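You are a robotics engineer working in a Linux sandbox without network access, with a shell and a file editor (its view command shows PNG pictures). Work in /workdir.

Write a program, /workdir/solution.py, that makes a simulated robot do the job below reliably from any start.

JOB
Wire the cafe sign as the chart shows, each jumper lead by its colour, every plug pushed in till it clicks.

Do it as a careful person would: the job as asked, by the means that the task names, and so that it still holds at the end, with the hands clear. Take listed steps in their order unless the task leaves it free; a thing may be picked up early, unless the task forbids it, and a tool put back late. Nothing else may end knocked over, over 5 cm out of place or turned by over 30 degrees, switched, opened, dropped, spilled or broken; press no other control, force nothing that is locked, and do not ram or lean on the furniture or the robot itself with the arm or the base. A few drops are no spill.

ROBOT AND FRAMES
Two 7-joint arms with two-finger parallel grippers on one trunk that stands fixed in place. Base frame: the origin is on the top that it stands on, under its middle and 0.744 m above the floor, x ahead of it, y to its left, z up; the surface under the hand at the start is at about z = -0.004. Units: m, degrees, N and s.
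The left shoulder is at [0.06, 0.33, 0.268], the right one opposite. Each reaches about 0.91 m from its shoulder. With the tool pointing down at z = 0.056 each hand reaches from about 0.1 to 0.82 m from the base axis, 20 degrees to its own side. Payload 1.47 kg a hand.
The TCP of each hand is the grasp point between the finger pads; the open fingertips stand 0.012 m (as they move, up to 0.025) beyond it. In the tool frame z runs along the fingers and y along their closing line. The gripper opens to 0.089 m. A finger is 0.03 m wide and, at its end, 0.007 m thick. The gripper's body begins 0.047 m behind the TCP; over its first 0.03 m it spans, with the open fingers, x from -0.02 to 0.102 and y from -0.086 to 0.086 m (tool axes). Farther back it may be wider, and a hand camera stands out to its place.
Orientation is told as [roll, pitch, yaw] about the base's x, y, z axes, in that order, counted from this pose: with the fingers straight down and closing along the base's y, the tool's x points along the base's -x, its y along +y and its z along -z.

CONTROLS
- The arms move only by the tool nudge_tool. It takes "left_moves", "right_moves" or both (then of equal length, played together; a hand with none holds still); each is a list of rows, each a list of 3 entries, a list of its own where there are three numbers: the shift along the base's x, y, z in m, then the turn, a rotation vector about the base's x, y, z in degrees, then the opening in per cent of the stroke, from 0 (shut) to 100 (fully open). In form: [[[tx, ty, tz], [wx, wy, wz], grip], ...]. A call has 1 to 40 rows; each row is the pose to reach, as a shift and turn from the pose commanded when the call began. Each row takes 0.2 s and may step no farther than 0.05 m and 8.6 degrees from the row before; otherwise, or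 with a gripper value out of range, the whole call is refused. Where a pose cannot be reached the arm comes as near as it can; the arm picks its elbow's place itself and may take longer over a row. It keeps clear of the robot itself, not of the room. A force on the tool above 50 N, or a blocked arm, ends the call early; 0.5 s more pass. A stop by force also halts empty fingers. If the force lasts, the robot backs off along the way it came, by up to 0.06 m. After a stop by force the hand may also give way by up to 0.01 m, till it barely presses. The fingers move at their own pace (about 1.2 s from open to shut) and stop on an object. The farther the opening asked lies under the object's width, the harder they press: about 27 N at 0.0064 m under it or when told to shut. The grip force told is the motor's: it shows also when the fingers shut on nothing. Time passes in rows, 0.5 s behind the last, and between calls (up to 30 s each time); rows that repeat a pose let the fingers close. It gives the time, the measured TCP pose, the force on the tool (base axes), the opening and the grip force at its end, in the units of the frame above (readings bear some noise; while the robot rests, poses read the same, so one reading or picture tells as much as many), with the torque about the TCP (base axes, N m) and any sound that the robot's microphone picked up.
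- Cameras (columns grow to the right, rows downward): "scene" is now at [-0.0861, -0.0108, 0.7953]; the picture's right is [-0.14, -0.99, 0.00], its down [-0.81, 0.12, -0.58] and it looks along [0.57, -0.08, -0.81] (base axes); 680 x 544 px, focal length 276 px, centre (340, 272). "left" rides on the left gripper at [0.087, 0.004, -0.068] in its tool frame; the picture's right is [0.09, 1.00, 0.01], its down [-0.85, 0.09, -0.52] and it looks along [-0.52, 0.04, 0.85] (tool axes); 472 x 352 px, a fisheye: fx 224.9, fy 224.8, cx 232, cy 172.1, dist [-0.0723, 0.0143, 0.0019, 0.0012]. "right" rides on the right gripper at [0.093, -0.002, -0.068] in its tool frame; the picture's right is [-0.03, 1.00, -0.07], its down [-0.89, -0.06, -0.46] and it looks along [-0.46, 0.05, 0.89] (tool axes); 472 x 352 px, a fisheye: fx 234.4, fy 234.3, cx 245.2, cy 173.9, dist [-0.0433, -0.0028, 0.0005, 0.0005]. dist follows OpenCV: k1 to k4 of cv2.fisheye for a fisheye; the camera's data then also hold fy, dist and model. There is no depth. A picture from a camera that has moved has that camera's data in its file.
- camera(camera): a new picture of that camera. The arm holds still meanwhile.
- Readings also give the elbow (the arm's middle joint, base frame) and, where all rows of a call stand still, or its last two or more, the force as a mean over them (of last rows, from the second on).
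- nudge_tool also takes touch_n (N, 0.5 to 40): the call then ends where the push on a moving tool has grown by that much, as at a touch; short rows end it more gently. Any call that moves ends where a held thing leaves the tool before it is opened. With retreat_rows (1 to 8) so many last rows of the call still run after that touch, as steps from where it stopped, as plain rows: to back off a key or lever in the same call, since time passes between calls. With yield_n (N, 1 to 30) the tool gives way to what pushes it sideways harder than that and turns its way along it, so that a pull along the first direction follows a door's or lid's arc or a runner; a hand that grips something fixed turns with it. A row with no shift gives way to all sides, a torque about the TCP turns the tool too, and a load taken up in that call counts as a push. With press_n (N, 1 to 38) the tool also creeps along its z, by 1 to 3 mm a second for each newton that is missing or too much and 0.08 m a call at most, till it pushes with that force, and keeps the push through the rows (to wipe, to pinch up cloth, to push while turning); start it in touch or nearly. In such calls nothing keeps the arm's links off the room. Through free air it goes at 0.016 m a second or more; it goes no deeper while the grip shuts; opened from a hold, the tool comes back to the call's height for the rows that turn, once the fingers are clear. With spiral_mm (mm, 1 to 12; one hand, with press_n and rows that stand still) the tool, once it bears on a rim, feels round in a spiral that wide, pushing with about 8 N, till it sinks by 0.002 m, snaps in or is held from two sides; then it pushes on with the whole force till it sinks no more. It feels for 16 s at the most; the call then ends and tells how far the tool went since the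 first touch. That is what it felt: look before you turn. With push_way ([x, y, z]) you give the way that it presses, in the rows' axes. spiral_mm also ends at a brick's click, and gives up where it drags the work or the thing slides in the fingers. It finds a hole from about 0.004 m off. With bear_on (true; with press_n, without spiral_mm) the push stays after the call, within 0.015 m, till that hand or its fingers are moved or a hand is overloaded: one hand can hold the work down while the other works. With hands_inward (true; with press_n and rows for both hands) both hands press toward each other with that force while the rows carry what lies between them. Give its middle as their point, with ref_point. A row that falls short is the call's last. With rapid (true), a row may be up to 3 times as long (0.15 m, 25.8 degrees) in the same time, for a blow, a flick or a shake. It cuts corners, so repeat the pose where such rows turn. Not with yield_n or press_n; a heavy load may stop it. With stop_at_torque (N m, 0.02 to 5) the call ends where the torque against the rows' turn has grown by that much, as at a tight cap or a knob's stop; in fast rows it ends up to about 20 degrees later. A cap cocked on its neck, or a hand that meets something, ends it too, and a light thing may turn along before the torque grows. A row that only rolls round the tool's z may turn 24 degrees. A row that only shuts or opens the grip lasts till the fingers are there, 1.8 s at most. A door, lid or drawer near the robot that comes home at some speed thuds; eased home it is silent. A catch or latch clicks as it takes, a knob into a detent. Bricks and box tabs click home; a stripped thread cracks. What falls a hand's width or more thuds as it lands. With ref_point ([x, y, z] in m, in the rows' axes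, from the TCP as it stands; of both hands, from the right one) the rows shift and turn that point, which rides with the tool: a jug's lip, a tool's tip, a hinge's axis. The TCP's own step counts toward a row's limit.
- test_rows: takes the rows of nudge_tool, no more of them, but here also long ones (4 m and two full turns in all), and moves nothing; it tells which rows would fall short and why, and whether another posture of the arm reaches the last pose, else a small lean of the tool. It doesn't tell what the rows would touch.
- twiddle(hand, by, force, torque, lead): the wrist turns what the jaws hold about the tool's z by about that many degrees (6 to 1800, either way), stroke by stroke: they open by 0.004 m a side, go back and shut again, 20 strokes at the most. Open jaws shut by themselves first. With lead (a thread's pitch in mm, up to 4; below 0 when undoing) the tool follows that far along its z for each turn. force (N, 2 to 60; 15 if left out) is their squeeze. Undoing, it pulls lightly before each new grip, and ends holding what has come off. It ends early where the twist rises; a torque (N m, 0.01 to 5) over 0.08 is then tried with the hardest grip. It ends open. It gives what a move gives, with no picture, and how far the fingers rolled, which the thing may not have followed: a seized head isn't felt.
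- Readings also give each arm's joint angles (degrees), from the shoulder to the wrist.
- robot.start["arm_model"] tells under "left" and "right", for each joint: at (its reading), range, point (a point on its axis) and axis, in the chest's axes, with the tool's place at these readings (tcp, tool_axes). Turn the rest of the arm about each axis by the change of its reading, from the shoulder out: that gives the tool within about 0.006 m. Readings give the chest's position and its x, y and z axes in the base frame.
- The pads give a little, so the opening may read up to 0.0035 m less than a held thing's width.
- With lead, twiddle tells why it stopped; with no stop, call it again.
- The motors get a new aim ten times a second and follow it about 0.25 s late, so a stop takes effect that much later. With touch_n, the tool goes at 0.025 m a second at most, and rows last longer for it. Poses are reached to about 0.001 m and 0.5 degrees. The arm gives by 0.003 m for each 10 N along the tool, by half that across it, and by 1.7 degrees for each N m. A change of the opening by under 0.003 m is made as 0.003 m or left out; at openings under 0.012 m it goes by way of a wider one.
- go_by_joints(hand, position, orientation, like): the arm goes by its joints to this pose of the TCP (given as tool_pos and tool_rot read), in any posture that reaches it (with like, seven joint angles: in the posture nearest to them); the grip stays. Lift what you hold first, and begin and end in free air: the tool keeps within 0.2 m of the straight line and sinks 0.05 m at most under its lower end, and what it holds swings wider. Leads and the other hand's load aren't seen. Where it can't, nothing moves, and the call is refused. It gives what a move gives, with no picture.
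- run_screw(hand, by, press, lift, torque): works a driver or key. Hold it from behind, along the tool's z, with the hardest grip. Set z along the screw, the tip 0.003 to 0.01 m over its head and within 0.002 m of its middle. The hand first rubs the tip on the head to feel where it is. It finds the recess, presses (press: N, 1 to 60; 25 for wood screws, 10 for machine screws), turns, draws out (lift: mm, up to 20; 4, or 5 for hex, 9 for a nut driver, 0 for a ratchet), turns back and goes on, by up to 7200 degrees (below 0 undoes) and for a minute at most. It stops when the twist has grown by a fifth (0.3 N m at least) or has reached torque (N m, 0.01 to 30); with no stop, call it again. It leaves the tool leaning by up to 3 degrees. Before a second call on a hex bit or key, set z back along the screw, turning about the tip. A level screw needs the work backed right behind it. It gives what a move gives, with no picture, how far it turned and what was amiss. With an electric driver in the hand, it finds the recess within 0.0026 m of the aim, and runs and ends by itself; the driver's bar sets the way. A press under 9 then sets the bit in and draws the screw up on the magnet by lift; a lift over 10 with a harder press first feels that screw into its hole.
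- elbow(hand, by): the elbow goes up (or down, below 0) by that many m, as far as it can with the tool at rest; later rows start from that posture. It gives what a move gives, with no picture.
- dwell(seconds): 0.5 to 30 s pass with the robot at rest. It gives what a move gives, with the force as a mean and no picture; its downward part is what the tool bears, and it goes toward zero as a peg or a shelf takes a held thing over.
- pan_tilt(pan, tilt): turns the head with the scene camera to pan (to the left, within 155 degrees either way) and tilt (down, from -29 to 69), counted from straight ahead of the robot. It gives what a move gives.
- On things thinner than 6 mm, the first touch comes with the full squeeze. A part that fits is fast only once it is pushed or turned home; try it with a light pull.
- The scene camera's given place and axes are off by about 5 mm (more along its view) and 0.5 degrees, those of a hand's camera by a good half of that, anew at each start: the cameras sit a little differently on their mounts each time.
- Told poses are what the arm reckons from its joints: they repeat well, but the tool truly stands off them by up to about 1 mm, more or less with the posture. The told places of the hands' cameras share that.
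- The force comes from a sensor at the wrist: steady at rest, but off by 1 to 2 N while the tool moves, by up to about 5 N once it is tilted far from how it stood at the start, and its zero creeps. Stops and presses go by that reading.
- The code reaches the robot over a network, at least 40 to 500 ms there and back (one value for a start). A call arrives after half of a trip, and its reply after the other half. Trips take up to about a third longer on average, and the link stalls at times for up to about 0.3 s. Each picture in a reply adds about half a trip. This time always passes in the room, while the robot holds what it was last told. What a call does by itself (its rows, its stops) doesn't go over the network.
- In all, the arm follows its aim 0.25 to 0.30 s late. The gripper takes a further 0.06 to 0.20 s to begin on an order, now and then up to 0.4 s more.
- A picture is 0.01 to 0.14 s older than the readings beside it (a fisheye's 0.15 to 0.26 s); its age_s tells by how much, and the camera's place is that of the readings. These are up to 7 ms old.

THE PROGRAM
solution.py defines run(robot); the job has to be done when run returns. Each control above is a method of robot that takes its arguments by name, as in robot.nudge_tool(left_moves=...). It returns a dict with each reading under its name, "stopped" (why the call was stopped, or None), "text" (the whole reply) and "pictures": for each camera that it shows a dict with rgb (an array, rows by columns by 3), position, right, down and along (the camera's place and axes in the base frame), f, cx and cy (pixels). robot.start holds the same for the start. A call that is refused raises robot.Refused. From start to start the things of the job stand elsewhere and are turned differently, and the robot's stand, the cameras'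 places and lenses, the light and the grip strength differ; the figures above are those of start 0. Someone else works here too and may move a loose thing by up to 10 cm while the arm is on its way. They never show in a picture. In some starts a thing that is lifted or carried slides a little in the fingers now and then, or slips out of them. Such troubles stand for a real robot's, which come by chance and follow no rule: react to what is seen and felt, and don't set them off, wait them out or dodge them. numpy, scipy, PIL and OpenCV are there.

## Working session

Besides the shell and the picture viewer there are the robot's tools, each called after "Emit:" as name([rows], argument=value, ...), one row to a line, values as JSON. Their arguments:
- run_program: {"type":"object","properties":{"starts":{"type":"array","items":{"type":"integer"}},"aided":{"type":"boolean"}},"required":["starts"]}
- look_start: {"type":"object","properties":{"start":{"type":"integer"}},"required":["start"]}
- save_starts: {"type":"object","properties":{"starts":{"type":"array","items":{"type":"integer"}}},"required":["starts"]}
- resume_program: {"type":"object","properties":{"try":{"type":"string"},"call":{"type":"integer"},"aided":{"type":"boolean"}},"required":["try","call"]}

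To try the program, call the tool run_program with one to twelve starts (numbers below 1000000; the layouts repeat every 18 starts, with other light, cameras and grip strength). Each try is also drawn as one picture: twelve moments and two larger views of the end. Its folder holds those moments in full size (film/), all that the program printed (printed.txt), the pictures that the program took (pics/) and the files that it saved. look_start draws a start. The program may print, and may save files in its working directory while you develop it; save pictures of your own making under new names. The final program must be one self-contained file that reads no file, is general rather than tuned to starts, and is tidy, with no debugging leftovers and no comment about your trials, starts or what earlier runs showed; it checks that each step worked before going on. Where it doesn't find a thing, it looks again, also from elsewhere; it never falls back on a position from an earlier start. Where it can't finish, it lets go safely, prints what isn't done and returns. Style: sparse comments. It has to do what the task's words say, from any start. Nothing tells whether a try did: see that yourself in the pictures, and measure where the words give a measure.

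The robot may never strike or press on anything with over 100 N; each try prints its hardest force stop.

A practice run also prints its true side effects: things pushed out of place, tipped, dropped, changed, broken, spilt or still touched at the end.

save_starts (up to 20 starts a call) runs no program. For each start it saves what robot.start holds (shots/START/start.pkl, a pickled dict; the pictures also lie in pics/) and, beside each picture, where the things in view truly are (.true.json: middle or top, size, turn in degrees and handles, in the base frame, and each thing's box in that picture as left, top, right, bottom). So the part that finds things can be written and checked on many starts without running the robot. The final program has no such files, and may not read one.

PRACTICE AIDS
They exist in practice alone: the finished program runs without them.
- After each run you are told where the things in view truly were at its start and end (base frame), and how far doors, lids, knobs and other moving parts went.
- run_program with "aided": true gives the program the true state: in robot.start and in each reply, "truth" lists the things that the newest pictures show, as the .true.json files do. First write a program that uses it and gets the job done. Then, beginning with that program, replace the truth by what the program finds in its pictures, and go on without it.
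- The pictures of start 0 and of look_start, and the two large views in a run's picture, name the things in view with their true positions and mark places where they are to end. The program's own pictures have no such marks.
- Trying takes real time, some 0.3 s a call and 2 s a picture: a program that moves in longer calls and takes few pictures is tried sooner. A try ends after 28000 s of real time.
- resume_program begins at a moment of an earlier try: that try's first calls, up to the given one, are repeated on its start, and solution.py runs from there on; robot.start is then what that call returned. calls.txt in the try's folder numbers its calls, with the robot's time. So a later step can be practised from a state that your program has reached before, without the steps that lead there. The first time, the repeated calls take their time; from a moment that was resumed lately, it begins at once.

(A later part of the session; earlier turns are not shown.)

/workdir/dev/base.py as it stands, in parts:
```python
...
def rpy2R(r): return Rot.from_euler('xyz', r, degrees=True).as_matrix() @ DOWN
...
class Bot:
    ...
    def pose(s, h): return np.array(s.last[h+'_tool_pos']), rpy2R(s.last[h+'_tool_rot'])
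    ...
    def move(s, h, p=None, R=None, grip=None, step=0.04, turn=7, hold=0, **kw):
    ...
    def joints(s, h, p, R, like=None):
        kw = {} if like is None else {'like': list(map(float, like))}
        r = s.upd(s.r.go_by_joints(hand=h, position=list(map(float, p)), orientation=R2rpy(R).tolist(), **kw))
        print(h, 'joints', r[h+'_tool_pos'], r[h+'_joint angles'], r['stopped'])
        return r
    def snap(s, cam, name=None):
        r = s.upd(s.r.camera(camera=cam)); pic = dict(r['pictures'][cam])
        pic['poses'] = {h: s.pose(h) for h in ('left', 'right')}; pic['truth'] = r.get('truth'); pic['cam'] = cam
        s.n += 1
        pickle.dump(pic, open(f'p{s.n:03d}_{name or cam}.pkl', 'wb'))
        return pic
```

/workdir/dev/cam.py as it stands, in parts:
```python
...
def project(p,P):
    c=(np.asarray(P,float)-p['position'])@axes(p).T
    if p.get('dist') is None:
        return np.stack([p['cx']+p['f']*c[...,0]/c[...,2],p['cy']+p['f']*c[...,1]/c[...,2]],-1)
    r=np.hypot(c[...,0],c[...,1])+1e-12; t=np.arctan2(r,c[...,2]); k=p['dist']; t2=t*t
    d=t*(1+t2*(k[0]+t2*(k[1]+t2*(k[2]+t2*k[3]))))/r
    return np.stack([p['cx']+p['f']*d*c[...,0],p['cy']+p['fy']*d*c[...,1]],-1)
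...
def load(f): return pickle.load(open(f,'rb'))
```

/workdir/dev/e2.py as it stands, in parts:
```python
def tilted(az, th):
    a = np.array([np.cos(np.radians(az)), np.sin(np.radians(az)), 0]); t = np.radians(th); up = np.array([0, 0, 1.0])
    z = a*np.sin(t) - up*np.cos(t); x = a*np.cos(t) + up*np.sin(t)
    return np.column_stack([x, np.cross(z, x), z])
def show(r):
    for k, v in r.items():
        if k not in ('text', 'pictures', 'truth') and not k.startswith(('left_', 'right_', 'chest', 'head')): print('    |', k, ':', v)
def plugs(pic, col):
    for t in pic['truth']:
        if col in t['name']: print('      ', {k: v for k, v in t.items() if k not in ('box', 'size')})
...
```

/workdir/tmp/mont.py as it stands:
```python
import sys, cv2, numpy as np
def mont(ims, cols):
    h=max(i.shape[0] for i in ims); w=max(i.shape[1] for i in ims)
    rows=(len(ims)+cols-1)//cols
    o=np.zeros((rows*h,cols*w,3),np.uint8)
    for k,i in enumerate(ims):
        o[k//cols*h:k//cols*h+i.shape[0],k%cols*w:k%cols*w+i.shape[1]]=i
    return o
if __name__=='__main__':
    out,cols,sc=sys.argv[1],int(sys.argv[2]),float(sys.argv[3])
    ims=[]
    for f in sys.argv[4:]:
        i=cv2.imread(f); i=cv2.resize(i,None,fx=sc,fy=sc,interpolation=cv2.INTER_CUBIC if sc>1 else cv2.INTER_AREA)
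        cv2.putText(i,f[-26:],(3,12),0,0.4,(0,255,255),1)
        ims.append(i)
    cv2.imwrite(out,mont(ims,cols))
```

View /workdir/tmp/a.png

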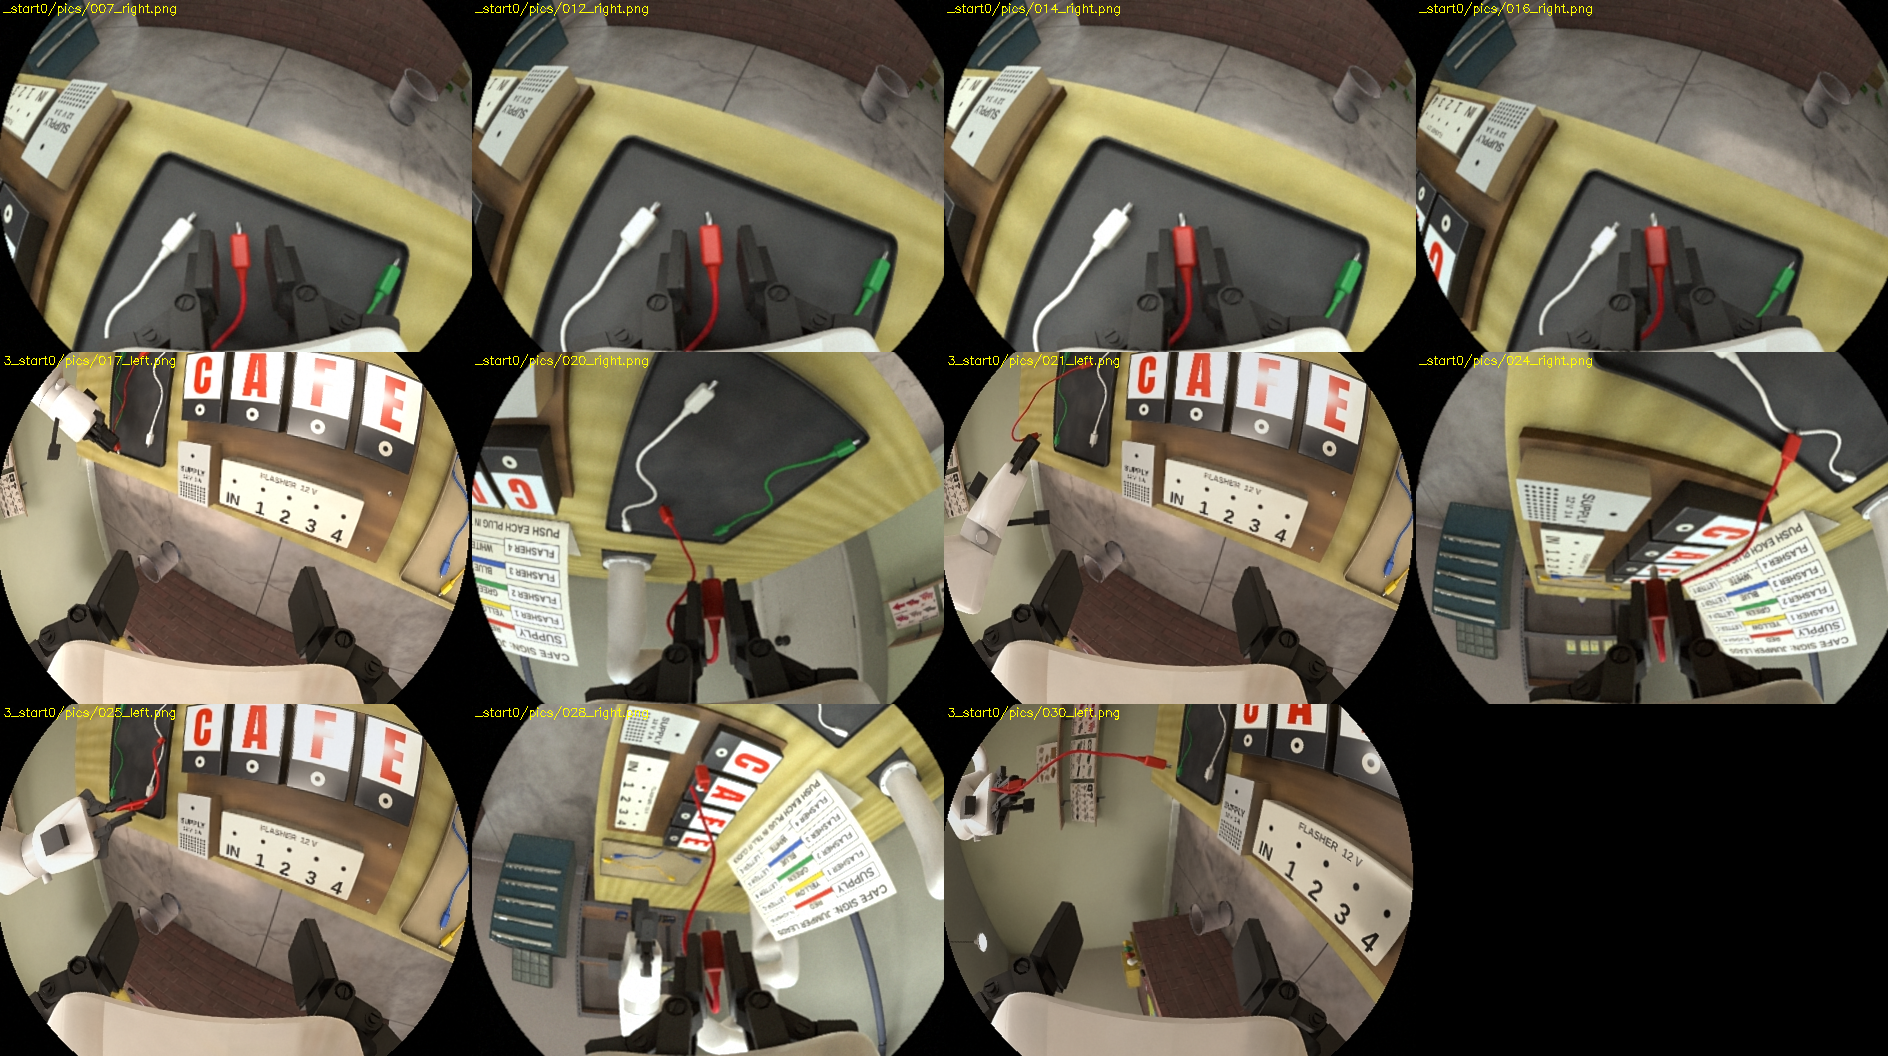

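View /workdir/runs/003_start0/film.png

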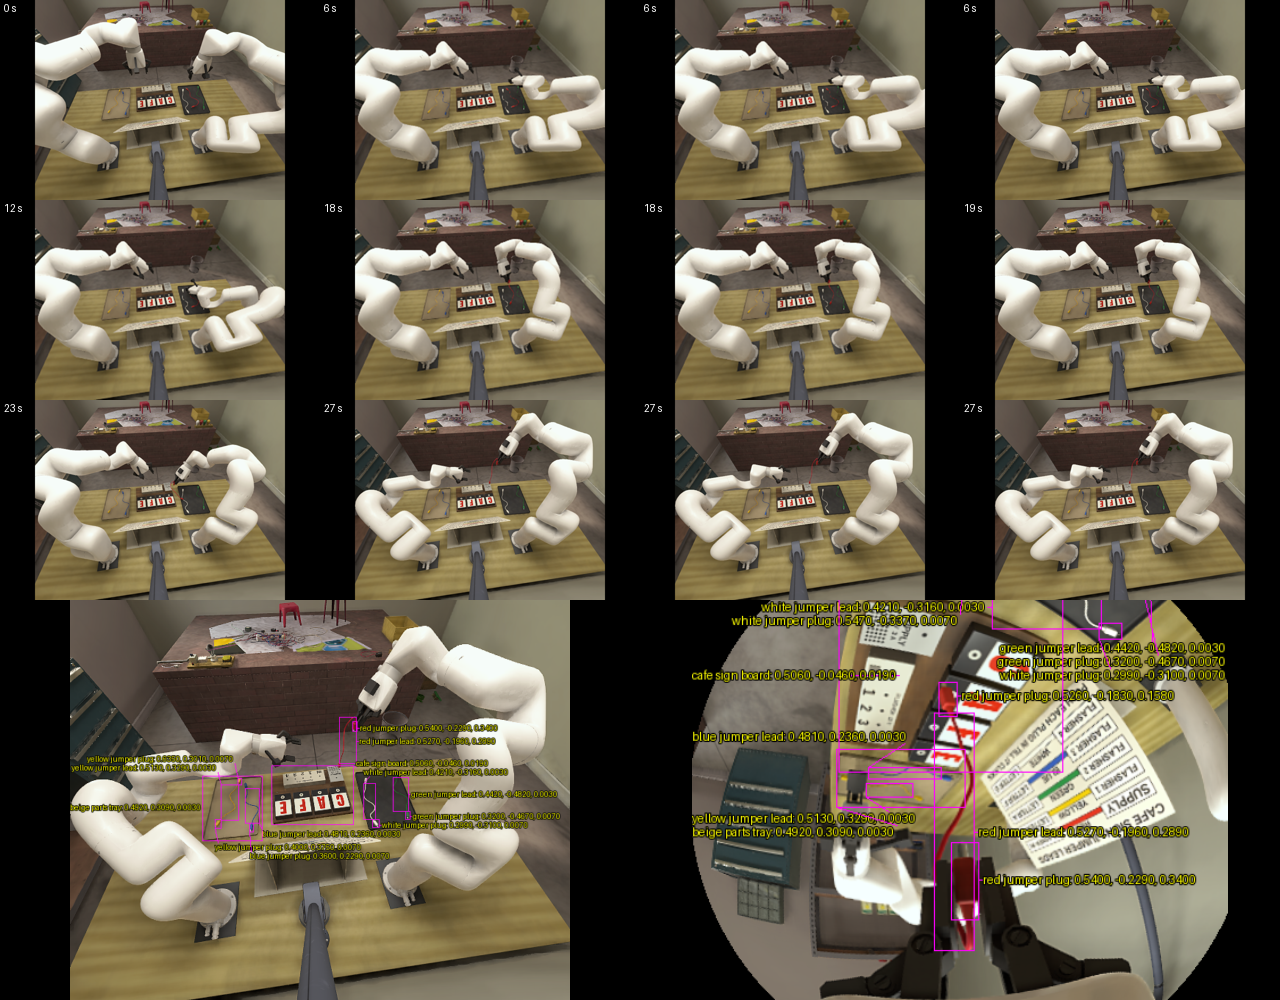

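```bash
cd /workdir && cat > dev/kin0.py <<'E'
import numpy as np
def unit(v): return v/np.linalg.norm(v,axis=-1,keepdims=True)
def spheres(m,side,chest):
    P=np.array(m['point'])+chest; A=np.array(m['axis'])*side; T=np.array(m['tcp'])+chest
    out=[]
    def cap(link,a,b,ra,rb,n):
        for t in np.linspace(0,1,n): out.append((link,a+(b-a)*t,ra+(rb-ra)*t))
    S,E,W,F=P[1],P[3],P[5],P[6]
    cap(1,S-[0,0,0.22],S,0.06,0.06,4)
    cap(2,S+0.10*A[1],S+0.10*A[1]+0.11*A[2],0.055,0.055,3)
    cap(2,S+0.05*A[1]+0.125*A[2],S+0.14*A[2],0.055,0.055,2)
    cap(3,S+0.19*A[2],E-0.03*A[3],0.05,0.055,3)
    K=W-0.2*A[4]
    cap(4,E+0.06*A[3],K,0.055,0.05,4)
    cap(5,K+0.05*A[4],W-0.1*A[4],0.045,0.045,2)
    cap(5,W-0.05*A[4]+0.02*A[5],W+0.02*A[5],0.045,0.045,2)
    cap(6,F-0.11*A[6],F,0.04,0.04,4)
    return out,P,A
E
python3 - <<'E'
import sys; sys.path[:0]=['dev','tmp']
from cam import *; from kin0 import *; from mont import mont
ims=[]
for s in [0,8,14,17]:
    d=load(f'shots/{s}/start.pkl'); p=d['pictures']['scene']; sc=1.4
    im=cv2.resize(np.ascontiguousarray(p['rgb'][...,::-1]),None,fx=sc,fy=sc,interpolation=cv2.INTER_CUBIC)
    for h,side in (('left',-1),('right',1)):
        sp,P,A=spheres(d['arm_model'][h],side,np.array(d['chest position']))
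        for l,c,r in sp:
            uv=project(p,c)*sc; z=(c-p['position'])@p['along']
            cv2.circle(im,tuple(uv.astype(int).tolist()),int(r*p['f']/z*sc),[(255,0,0),(0,160,0),(0,0,255)][l%3],1)
        for j in (1,3,5):
            a=project(p,P[j])*sc;b=project(p,P[j]+0.1*A[j])*sc
            cv2.arrowedLine(im,tuple(a.astype(int).tolist()),tuple(b.astype(int).tolist()),(255,0,255),2)
    ims.append(im[:640])
cv2.imwrite('tmp/a.png',mont(ims,2))
E
```

```text
(no output)
```

View /workdir/tmp/a.png

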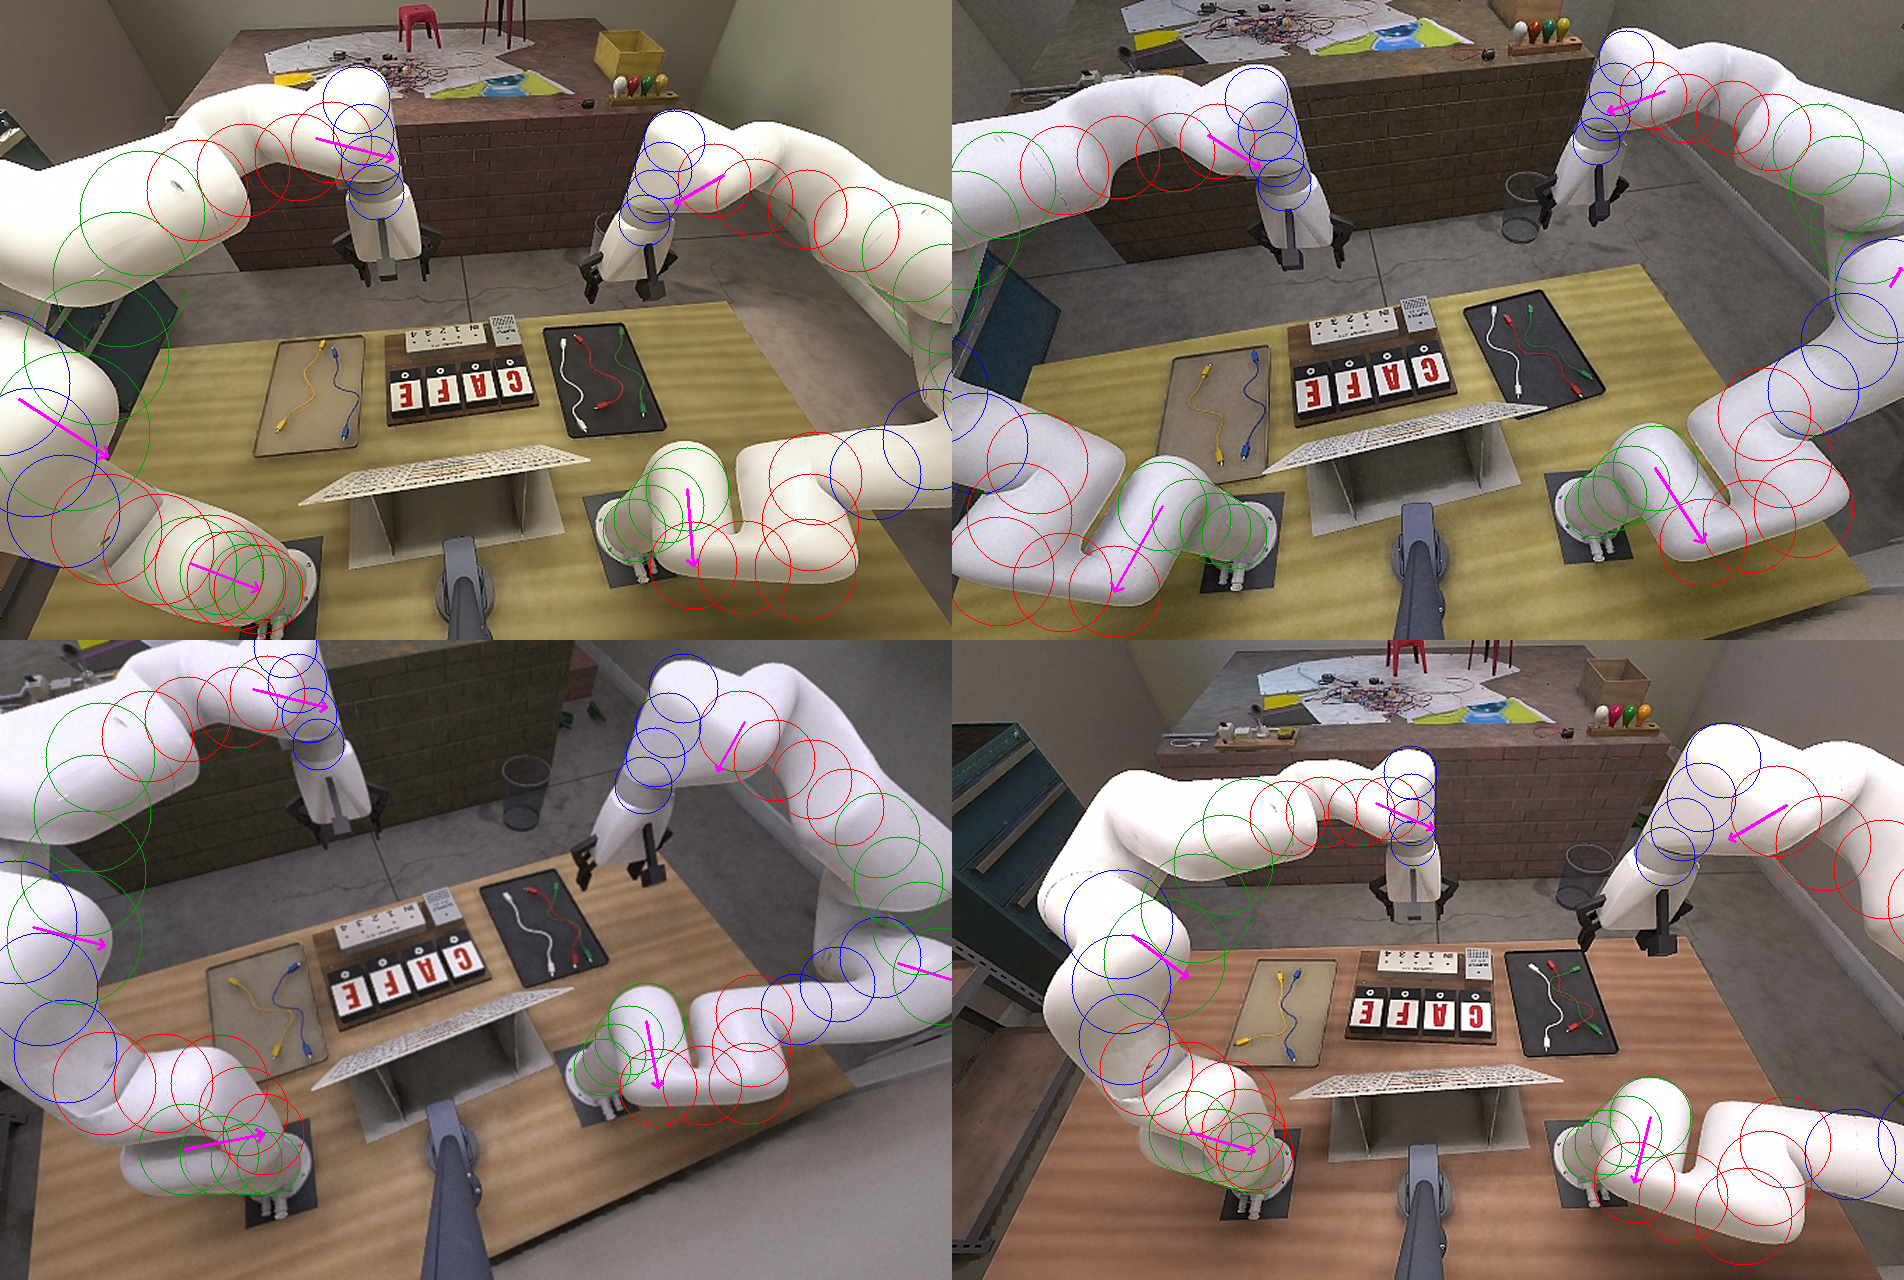

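```bash
cd /workdir && python3 - <<'E'
s=open('dev/kin0.py').read()
a=s.index("    cap(1,"); b=s.index("    return out")
s=s[:a]+'''    cap(1,S-[0,0,0.22],S,0.06,0.055,4)
    cap(2,S+0.08*A[1],S+0.08*A[1]+0.13*A[2],0.048,0.048,4)
    cap(2,S+0.025*A[1]+0.115*A[2],S-0.01*A[1]+0.11*A[2],0.055,0.055,2)
    cap(3,S+0.17*A[2],E,0.048,0.052,4)
    cap(4,E-0.065*A[3],W-0.28*A[4]-0.07*A[3],0.05,0.045,3)
    cap(4,W-0.27*A[4],W-0.16*A[4],0.052,0.047,3)
    cap(5,W-0.12*A[4]-0.025*A[5],W-0.07*A[5],0.042,0.038,4)
    cap(6,W-0.02*A[5],(W+F)/2-0.04*A[6],0.042,0.045,2)
    cap(6,F-0.11*A[6],F,0.04,0.04,4)
'''+s[b:]
open('dev/kin0.py','w').write(s)
import sys; sys.path[:0]=['dev','tmp']
from cam import *; from kin0 import *; from mont import mont
ims=[]
for s in [6,8,14,17]:
    d=load(f'shots/{s}/start.pkl'); p=d['pictures']['scene']; sc=1.2
    im=cv2.resize(np.ascontiguousarray(p['rgb'][...,::-1]),None,fx=sc,fy=sc,interpolation=cv2.INTER_CUBIC)
    for h,side in (('left',-1),('right',1)):
        sp,P,A=spheres(d['arm_model'][h],side,np.array(d['chest position']))
        for l,c,r in sp:
            uv=project(p,c)*sc; z=(c-p['position'])@p['along']
            cv2.circle(im,tuple(uv.astype(int).tolist()),int(r*p['f']/z*sc),[(255,0,0),(0,160,0),(0,0,255)][l%3],1)
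    ims.append(im[:540])
cv2.imwrite('tmp/a.png',mont(ims,2))
E
cat > dev/e3.py <<'E'
def run(robot):
    b = Bot(robot); h = 'right'
    th = 52; az = 24
    R = tilted(az, th); a = np.array([np.cos(np.radians(az)), np.sin(np.radians(az)), 0])
    corner = np.array([-0.015, 0, 0.0245])
    c = np.array([0.553, -0.383, 0.001]) - 0.011*a
    p = c - R@corner
    b.move('left', [0.58, -0.02, 0.12], rpy2R([-40, 0, 0])); b.snap('left')
    b.move(h, [0.56, -0.22, 0.12], rpy2R([0, 10, 0])); b.snap(h)
    b.move(h, [0.5, -0.35, 0.2], grip=30)
    show(b.joints(h, p+[0, 0, 0.12], R))
    b.move(h, p+[0, 0, 0.006], R)
    show(b.move(h, p+[0, 0, -0.005], R, step=0.001, touch_n=3))
    b.move(h, b.pose(h)[0]+[0, 0, 0.001], R)
    show(b.move(h, grip=0)); plugs(b.snap(h), 'red')
    p1, R1 = b.pose(h)
    tip = R1.T @ (np.array([0.553, -0.383, 0.0068]) + 0.021*a - p1); tip[1] = 0; print('tip', tip)
    b.move(h, p+[0, 0, 0.1], R)
    b.move(h, p+[0, 0.05, 0.14], tilted(az, th-90))
    R = tilted(-90, th-90); S = np.array([0.556, -0.186, 0.042])
    b.move(h, S+[0, 0, 0.08]-R@tip, R); plugs(b.snap(h), 'red')
    b.move(h, S+[0, 0, 0.02]-R@tip, R); plugs(b.snap(h), 'red'); b.snap('left')
    b.move(h, S+[0, 0, 0.003]-R@tip, R); plugs(b.snap(h), 'red'); b.snap('left')
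    show(b.move(h, hold=10, press_n=30, spiral_mm=6, push_way=[0, 0, -1])); plugs(b.snap(h), 'red'); b.snap('left')
    show(b.move(h, hold=10, press_n=38, push_way=[0, 0, -1])); plugs(b.snap(h), 'red'); b.snap('left')
    show(b.move(h, grip=30)); plugs(b.snap(h), 'red'); b.snap('left')
    show(b.move(h, b.pose(h)[0]-0.06*R[:, 2])); plugs(b.snap(h), 'red'); b.snap('left'); b.snap('scene')
E
(cat dev/base.py; sed '/^def run/,$d' dev/e2.py; cat dev/e3.py) > solution.py
```

```text
(no output)
```

View /workdir/tmp/a.png

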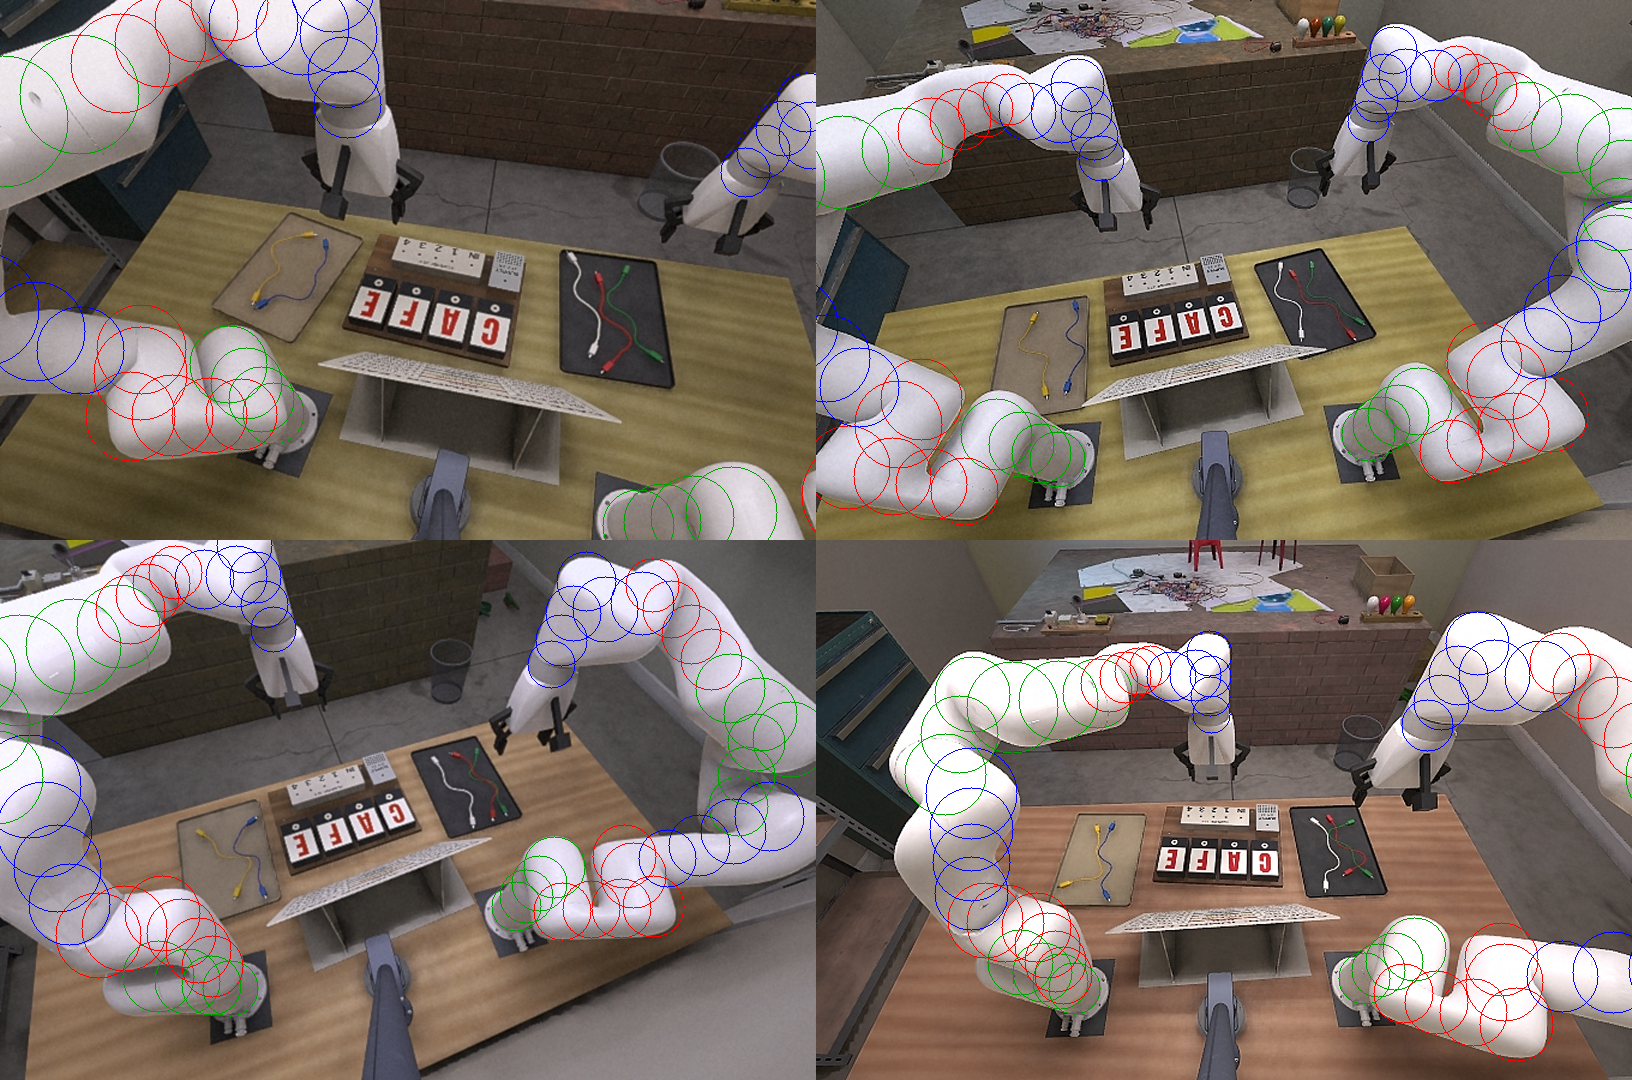

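Emit:
run_program(starts=[0], aided=true)

```text
start 0: the program ran to its end; ended at 47 s after 34 calls; force stops 0; side effects: none; picture: runs/004_start0/film.png
truly, at the start (base frame, m): red jumper lead middle [0.431, -0.412, 0.003]; red jumper plug middle [0.553, -0.383, 0.007], turned 114.0 degrees; red jumper plug middle [0.343, -0.374, 0.007], turned 13.0 degrees; yellow jumper lead middle [0.513, 0.329, 0.003]; yellow jumper plug middle [0.635, 0.301, 0.007], turned 74.0 degrees; yellow jumper plug middle [0.4, 0.375, 0.007], turned 62.0 degrees; green jumper lead middle [0.442, -0.482, 0.003]; green jumper plug middle [0.561, -0.504, 0.007], turned 71.0 degrees; green jumper plug middle [0.32, -0.467, 0.007], turned 74.0 degrees; blue jumper lead middle [0.481, 0.236, 0.003]; blue jumper plug middle [0.602, 0.267, 0.007], turned 104.0 degrees; blue jumper plug middle [0.36, 0.229, 0.007], turned 83.0 degrees; white jumper lead middle [0.42, -0.32, 0.003]; white jumper plug middle [0.547, -0.337, 0.007], turned 74.0 degrees; white jumper plug middle [0.299, -0.311, 0.007], turned 105.0 degrees; black parts tray middle [0.434, -0.399, 0.003], turned 87.0 degrees
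truly, at the end (base frame, m): red jumper lead middle [0.512, -0.177, 0.066]; red jumper plug middle [0.555, -0.185, 0.058], turned 4.0 degrees; red jumper plug middle [0.493, -0.247, 0.009], turned 52.0 degrees; yellow jumper lead middle [0.513, 0.329, 0.003]; yellow jumper plug middle [0.635, 0.301, 0.007], turned 74.0 degrees; yellow jumper plug middle [0.4, 0.375, 0.007], turned 62.0 degrees; green jumper lead middle [0.442, -0.482, 0.003]; green jumper plug middle [0.561, -0.504, 0.007], turned 71.0 degrees; green jumper plug middle [0.32, -0.467, 0.007], turned 74.0 degrees; blue jumper lead middle [0.481, 0.236, 0.003]; blue jumper plug middle [0.36, 0.229, 0.007], turned 83.0 degrees; white jumper lead middle [0.42, -0.315, 0.003]; white jumper plug middle [0.545, -0.336, 0.007], turned 70.0 degrees; white jumper plug middle [0.299, -0.31, 0.007], turned 107.0 degrees; cafe sign board middle [0.506, -0.046, 0.019], turned 91.0 degrees; black parts tray middle [0.434, -0.399, 0.003], turned 87.0 degrees
1, 0.068], [0.472, -0.192, 0.065], [0.482, -0.235, 0.021]], 'top_z': 0.099}
       {'name': 'red jumper plug', 'centre': [0.555, -0.186, 0.058], 'yaw': 2.0, 'tilt': 8, 'foot_top_z': [0.036, 0.08]}
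       {'name': 'red jumper plug', 'centre': [0.493, -0.247, 0.009], 'yaw': 52.0, 'tilt': 56, 'foot_top_z': [-0.009, 0.028]}
right to [ 0.5556 -0.21    0.0742] err [ 0.0012 -0.0012 -0.0041] 1.61 F [-13.9, -2.4, 37.3] T [0.33, 0.66, 0.22] op 0.0127 27.5 None [40.0, 41.6, -52.5, 113.0, 80.0, 85.5, 34.6] []
    | stopped : None
    | t : 42.8
    | right joints allow a turn about the tool's z of : [140.0, -210.0]
       {'name': 'red jumper lead', 'centre': [0.512, -0.178, 0.067], 'corners': [[0.556, -0.188, 0.094], [0.544, -0.141, 0.068], [0.472, -0.192, 0.065], [0.481, -0.235, 0.02]], 'top_z': 0.098}
       {'name': 'red jumper plug', 'centre': [0.555, -0.186, 0.057], 'yaw': 4.0, 'tilt': 7, 'foot_top_z': [0.035, 0.079]}
       {'name': 'red jumper plug', 'centre': [0.492, -0.247, 0.009], 'yaw': 52.0, 'tilt': 56, 'foot_top_z': [-0.009, 0.028]}
right to [ 0.5568 -0.2112  0.0701] err [-0.0003 -0.0001  0.    ] 0.12 F [0.1, 0.1, 0.3] T [-0.03, 0.0, 0.02] op 0.0265 0.1 None [39.9, 41.2, -52.2, 113.1, 79.6, 85.1, 34.7] []
    | stopped : None
    | t : 44.7
    | right joints allow a turn about the tool's z of : [140.0, -210.0]
       {'name': 'red jumper lead', 'centre': [0.512, -0.177, 0.066], 'corners': [[0.556, -0.186, 0.094], [0.543, -0.139, 0.065], [0.471, -0.195, 0.062], [0.481, -0.236, 0.02]], 'top_z': 0.098}
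       {'name': 'red jumper plug', 'centre': [0.555, -0.185, 0.058], 'yaw': 4.0, 'tilt': 4, 'foot_top_z': [0.036, 0.079]}
       {'name': 'red jumper plug', 'centre': [0.493, -0.247, 0.009], 'yaw': 52.0, 'tilt': 56, 'foot_top_z': [-0.009, 0.028]}
right to [ 0.5565 -0.2482  0.1174] err [-0.0015  0.0013 -0.0169] 1.56 F [0.3, 0.4, -0.8] T [0.05, 0.04, 0.05] op 0.0265 0.0 None [39.6, 38.2, -56.8, 113.3, 75.2, 87.2, 35.4] []
    | stopped : None
    | t : 46.3
    | right joints allow a turn about the tool's z of : [140.0, -210.0]
       {'name': 'red jumper lead', 'centre': [0.512, -0.177, 0.066], 'corners': [[0.556, -0.186, 0.094], [0.543, -0.139, 0.065], [0.471, -0.195, 0.062], [0.481, -0.236, 0.02]], 'top_z': 0.098}
       {'name': 'red jumper plug', 'centre': [0.555, -0.185, 0.058], 'yaw': 4.0, 'tilt': 4, 'foot_top_z': [0.036, 0.079]}
       {'name': 'red jumper plug', 'centre': [0.493, -0.247, 0.009], 'yaw': 52.0, 'tilt': 56, 'foot_top_z': [-0.009, 0.028]}
```

```bash
cd /workdir; grep -v -e "jumper lead" -e "joints allow" runs/004_start0/printed.txt | cut -c1-330; python3 tmp/mont.py tmp/a.png 4 1 $(ls runs/004_start0/pics/*.png | grep -v scene | grep -v /000_)
```

```text
left to [ 0.58 -0.02  0.12] err [0.0008 0.0006 0.    ] 0.14 F [-0.9, 1.1, -0.1] T [-0.13, -0.13, 0.1] op 0.0888 0.0 None [-14.5, 38.4, 46.5, 107.0, 20.4, 29.8, -175.4] []
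right to [ 0.56 -0.22  0.12] err [ 0.0002 -0.0007 -0.0001] 0.23 F [-0.5, 0.1, 0.0] T [0.0, -0.1, -0.01] op 0.0888 0.1 None [138.8, -41.7, -114.9, 102.9, -35.4, 71.9, -143.9] []
right to [ 0.5  -0.35  0.2 ] err [-0.0005  0.0006  0.0001] 0.14 F [-0.4, 0.0, -0.3] T [-0.02, -0.06, -0.02] op 0.0273 0.1 None [100.7, -27.6, -93.0, 114.4, -26.4, 76.6, -161.2] []
right joints [0.5334, -0.3921, 0.1475] [74.2, -45.2, -86.6, 154.3, 29.8, -13.1, -83.4] None
    | stopped : None
    | t : 8.7
right to [ 0.5338 -0.3916  0.0339] err [0.0003 0.0007 0.0012] 0.32 F [1.7, -0.2, 0.7] T [-0.01, 0.23, 0.11] op 0.0273 0.0 None [90.2, -64.7, -110.6, 151.1, 17.4, -28.4, -92.8] []
right to [ 0.5338 -0.3916  0.0229] err [ 0.0002 -0.0006  0.0048] 0.36 F [1.4, 0.0, 1.2] T [-0.05, 0.23, 0.06] op 0.0273 0.1 stopped in row 10 (right hand): the force on the tool changed by as much as was asked; the commanded pose now lies on the row's line, as far along as the tool got [90.8, -66.2, -111.9, 150.7, 16.6, -29.5, -
    | stopped : stopped in row 10 (right hand): the force on the tool changed by as much as was asked; the commanded pose now lies on the row's line, as far along as the tool got
    | t : 13.4
    | stopped in row 10 (right hand) : the force on the tool changed by as much as was asked; the commanded pose now lies on the row's line, as far along as the tool got
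right to [ 0.534  -0.3922  0.0287] err [ 0.0001  0.0003 -0.001 ] 0.32 F [1.9, 0.2, 0.5] T [-0.04, 0.22, 0.08] op 0.0273 0.0 None [90.3, -66.3, -111.9, 150.5, 16.3, -28.4, -93.2] []
right to [ 0.5341 -0.3919  0.0277] err [0.0001 0.     0.0001] 0.1 F [2.0, 0.0, 1.1] T [-0.04, 0.19, 0.07] op 0.0124 26.8 None [90.3, -66.3, -111.9, 150.5, 16.3, -28.4, -93.2] []
    | stopped : None
    | t : 16.4
       {'name': 'red jumper plug', 'centre': [0.553, -0.383, 0.007], 'yaw': 114.0, 'tilt': 90, 'foot_top_z': [0.0, 0.013]}
       {'name': 'red jumper plug', 'centre': [0.343, -0.374, 0.007], 'yaw': 13.0, 'tilt': 89, 'foot_top_z': [0.0, 0.013]}
tip [0.00910305 0.         0.04588086]
right to [ 0.5338 -0.3916  0.1279] err [-0.0006  0.0006  0.0003] 0.12 F [1.4, 0.0, 0.4] T [-0.03, 0.17, 0.06] op 0.0124 26.8 None [78.1, -47.5, -92.1, 154.7, 24.9, -16.5, -81.9] []
right to [ 0.5338 -0.3416  0.1679] err [ 0.0004 -0.0009  0.0002] 0.13 F [-2.3, 0.1, 0.5] T [-0.01, -0.32, 0.11] op 0.0124 26.4 None [38.8, 45.3, -50.3, 79.8, 12.3, 101.8, -36.8] []
right to [ 0.556  -0.2071  0.1638] err [-0.0001 -0.0002 -0.0004] 0.13 F [0.3, 0.1, -0.1] T [-0.02, 0.02, 0.04] op 0.0124 26.7 None [59.3, 30.7, -69.7, 114.6, 67.9, 80.1, 50.9] []
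       {'name': 'red jumper plug', 'centre': [0.555, -0.186, 0.142], 'yaw': 1.0, 'tilt': 0, 'foot_top_z': [0.121, 0.164]}
       {'name': 'red jumper plug', 'centre': [0.497, -0.236, 0.013], 'yaw': 24.0, 'tilt': 41, 'foot_top_z': [-0.007, 0.033]}
right to [ 0.556  -0.2071  0.1038] err [ 0.0006  0.0011 -0.0004] 0.18 F [0.3, 0.4, -0.2] T [-0.06, 0.03, 0.02] op 0.0124 26.9 None [54.5, 37.4, -63.5, 115.8, 74.4, 78.4, 44.6] []
       {'name': 'red jumper plug', 'centre': [0.556, -0.185, 0.083], 'yaw': 1.0, 'tilt': 1, 'foot_top_z': [0.061, 0.104]}
       {'name': 'red jumper plug', 'centre': [0.495, -0.243, 0.011], 'yaw': 42.0, 'tilt': 51, 'foot_top_z': [-0.008, 0.029]}
right to [ 0.556  -0.2071  0.0868] err [-0.0008 -0.0002 -0.0001] 0.42 F [0.3, 0.3, -0.1] T [-0.04, 0.03, 0.04] op 0.0124 27.0 None [53.7, 38.5, -61.9, 116.8, 76.3, 76.8, 42.9] []
       {'name': 'red jumper plug', 'centre': [0.556, -0.186, 0.067], 'yaw': 0.0, 'tilt': 1, 'foot_top_z': [0.045, 0.088]}
       {'name': 'red jumper plug', 'centre': [0.494, -0.246, 0.01], 'yaw': 50.0, 'tilt': 54, 'foot_top_z': [-0.009, 0.029]}
right to [ 0.5552 -0.2073  0.0867] err [ 0.0004 -0.0027 -0.0125] 9.69 F [0.4, 0.8, 0.4] T [-0.13, 0.03, 0.04] op 0.0124 26.5 stopped in row 11 (right hand): it sank and bears again, or is held from two sides; the commanded pose is now the measured one [42.3, 40.4, -54.0, 114.2, 79.5, 83.8, 35.3] []
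    | stopped : stopped in row 11 (right hand): it sank and bears again, or is held from two sides; the commanded pose is now the measured one
    | t : 39.6
    | the right tool went since the first touch : [-0.0002, -0.0028, -0.0095]
    | stopped in row 11 (right hand) : it sank and bears again, or is held from two sides; the commanded pose is now the measured one
       {'name': 'red jumper plug', 'centre': [0.555, -0.186, 0.058], 'yaw': 2.0, 'tilt': 8, 'foot_top_z': [0.036, 0.08]}
       {'name': 'red jumper plug', 'centre': [0.493, -0.247, 0.009], 'yaw': 52.0, 'tilt': 56, 'foot_top_z': [-0.009, 0.028]}
right to [ 0.5556 -0.21    0.0742] err [ 0.0012 -0.0012 -0.0041] 1.61 F [-13.9, -2.4, 37.3] T [0.33, 0.66, 0.22] op 0.0127 27.5 None [40.0, 41.6, -52.5, 113.0, 80.0, 85.5, 34.6] []
    | stopped : None
    | t : 42.8
       {'name': 'red jumper plug', 'centre': [0.555, -0.186, 0.057], 'yaw': 4.0, 'tilt': 7, 'foot_top_z': [0.035, 0.079]}
       {'name': 'red jumper plug', 'centre': [0.492, -0.247, 0.009], 'yaw': 52.0, 'tilt': 56, 'foot_top_z': [-0.009, 0.028]}
right to [ 0.5568 -0.2112  0.0701] err [-0.0003 -0.0001  0.    ] 0.12 F [0.1, 0.1, 0.3] T [-0.03, 0.0, 0.02] op 0.0265 0.1 None [39.9, 41.2, -52.2, 113.1, 79.6, 85.1, 34.7] []
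    | stopped : None
    | t : 44.7
       {'name': 'red jumper plug', 'centre': [0.555, -0.185, 0.058], 'yaw': 4.0, 'tilt': 4, 'foot_top_z': [0.036, 0.079]}
       {'name': 'red jumper plug', 'centre': [0.493, -0.247, 0.009], 'yaw': 52.0, 'tilt': 56, 'foot_top_z': [-0.009, 0.028]}
right to [ 0.5565 -0.2482  0.1174] err [-0.0015  0.0013 -0.0169] 1.56 F [0.3, 0.4, -0.8] T [0.05, 0.04, 0.05] op 0.0265 0.0 None [39.6, 38.2, -56.8, 113.3, 75.2, 87.2, 35.4] []
    | stopped : None
    | t : 46.3
       {'name': 'red jumper plug', 'centre': [0.555, -0.185, 0.058], 'yaw': 4.0, 'tilt': 4, 'foot_top_z': [0.036, 0.079]}
       {'name': 'red jumper plug', 'centre': [0.493, -0.247, 0.009], 'yaw': 52.0, 'tilt': 56, 'foot_top_z': [-0.009, 0.028]}
```

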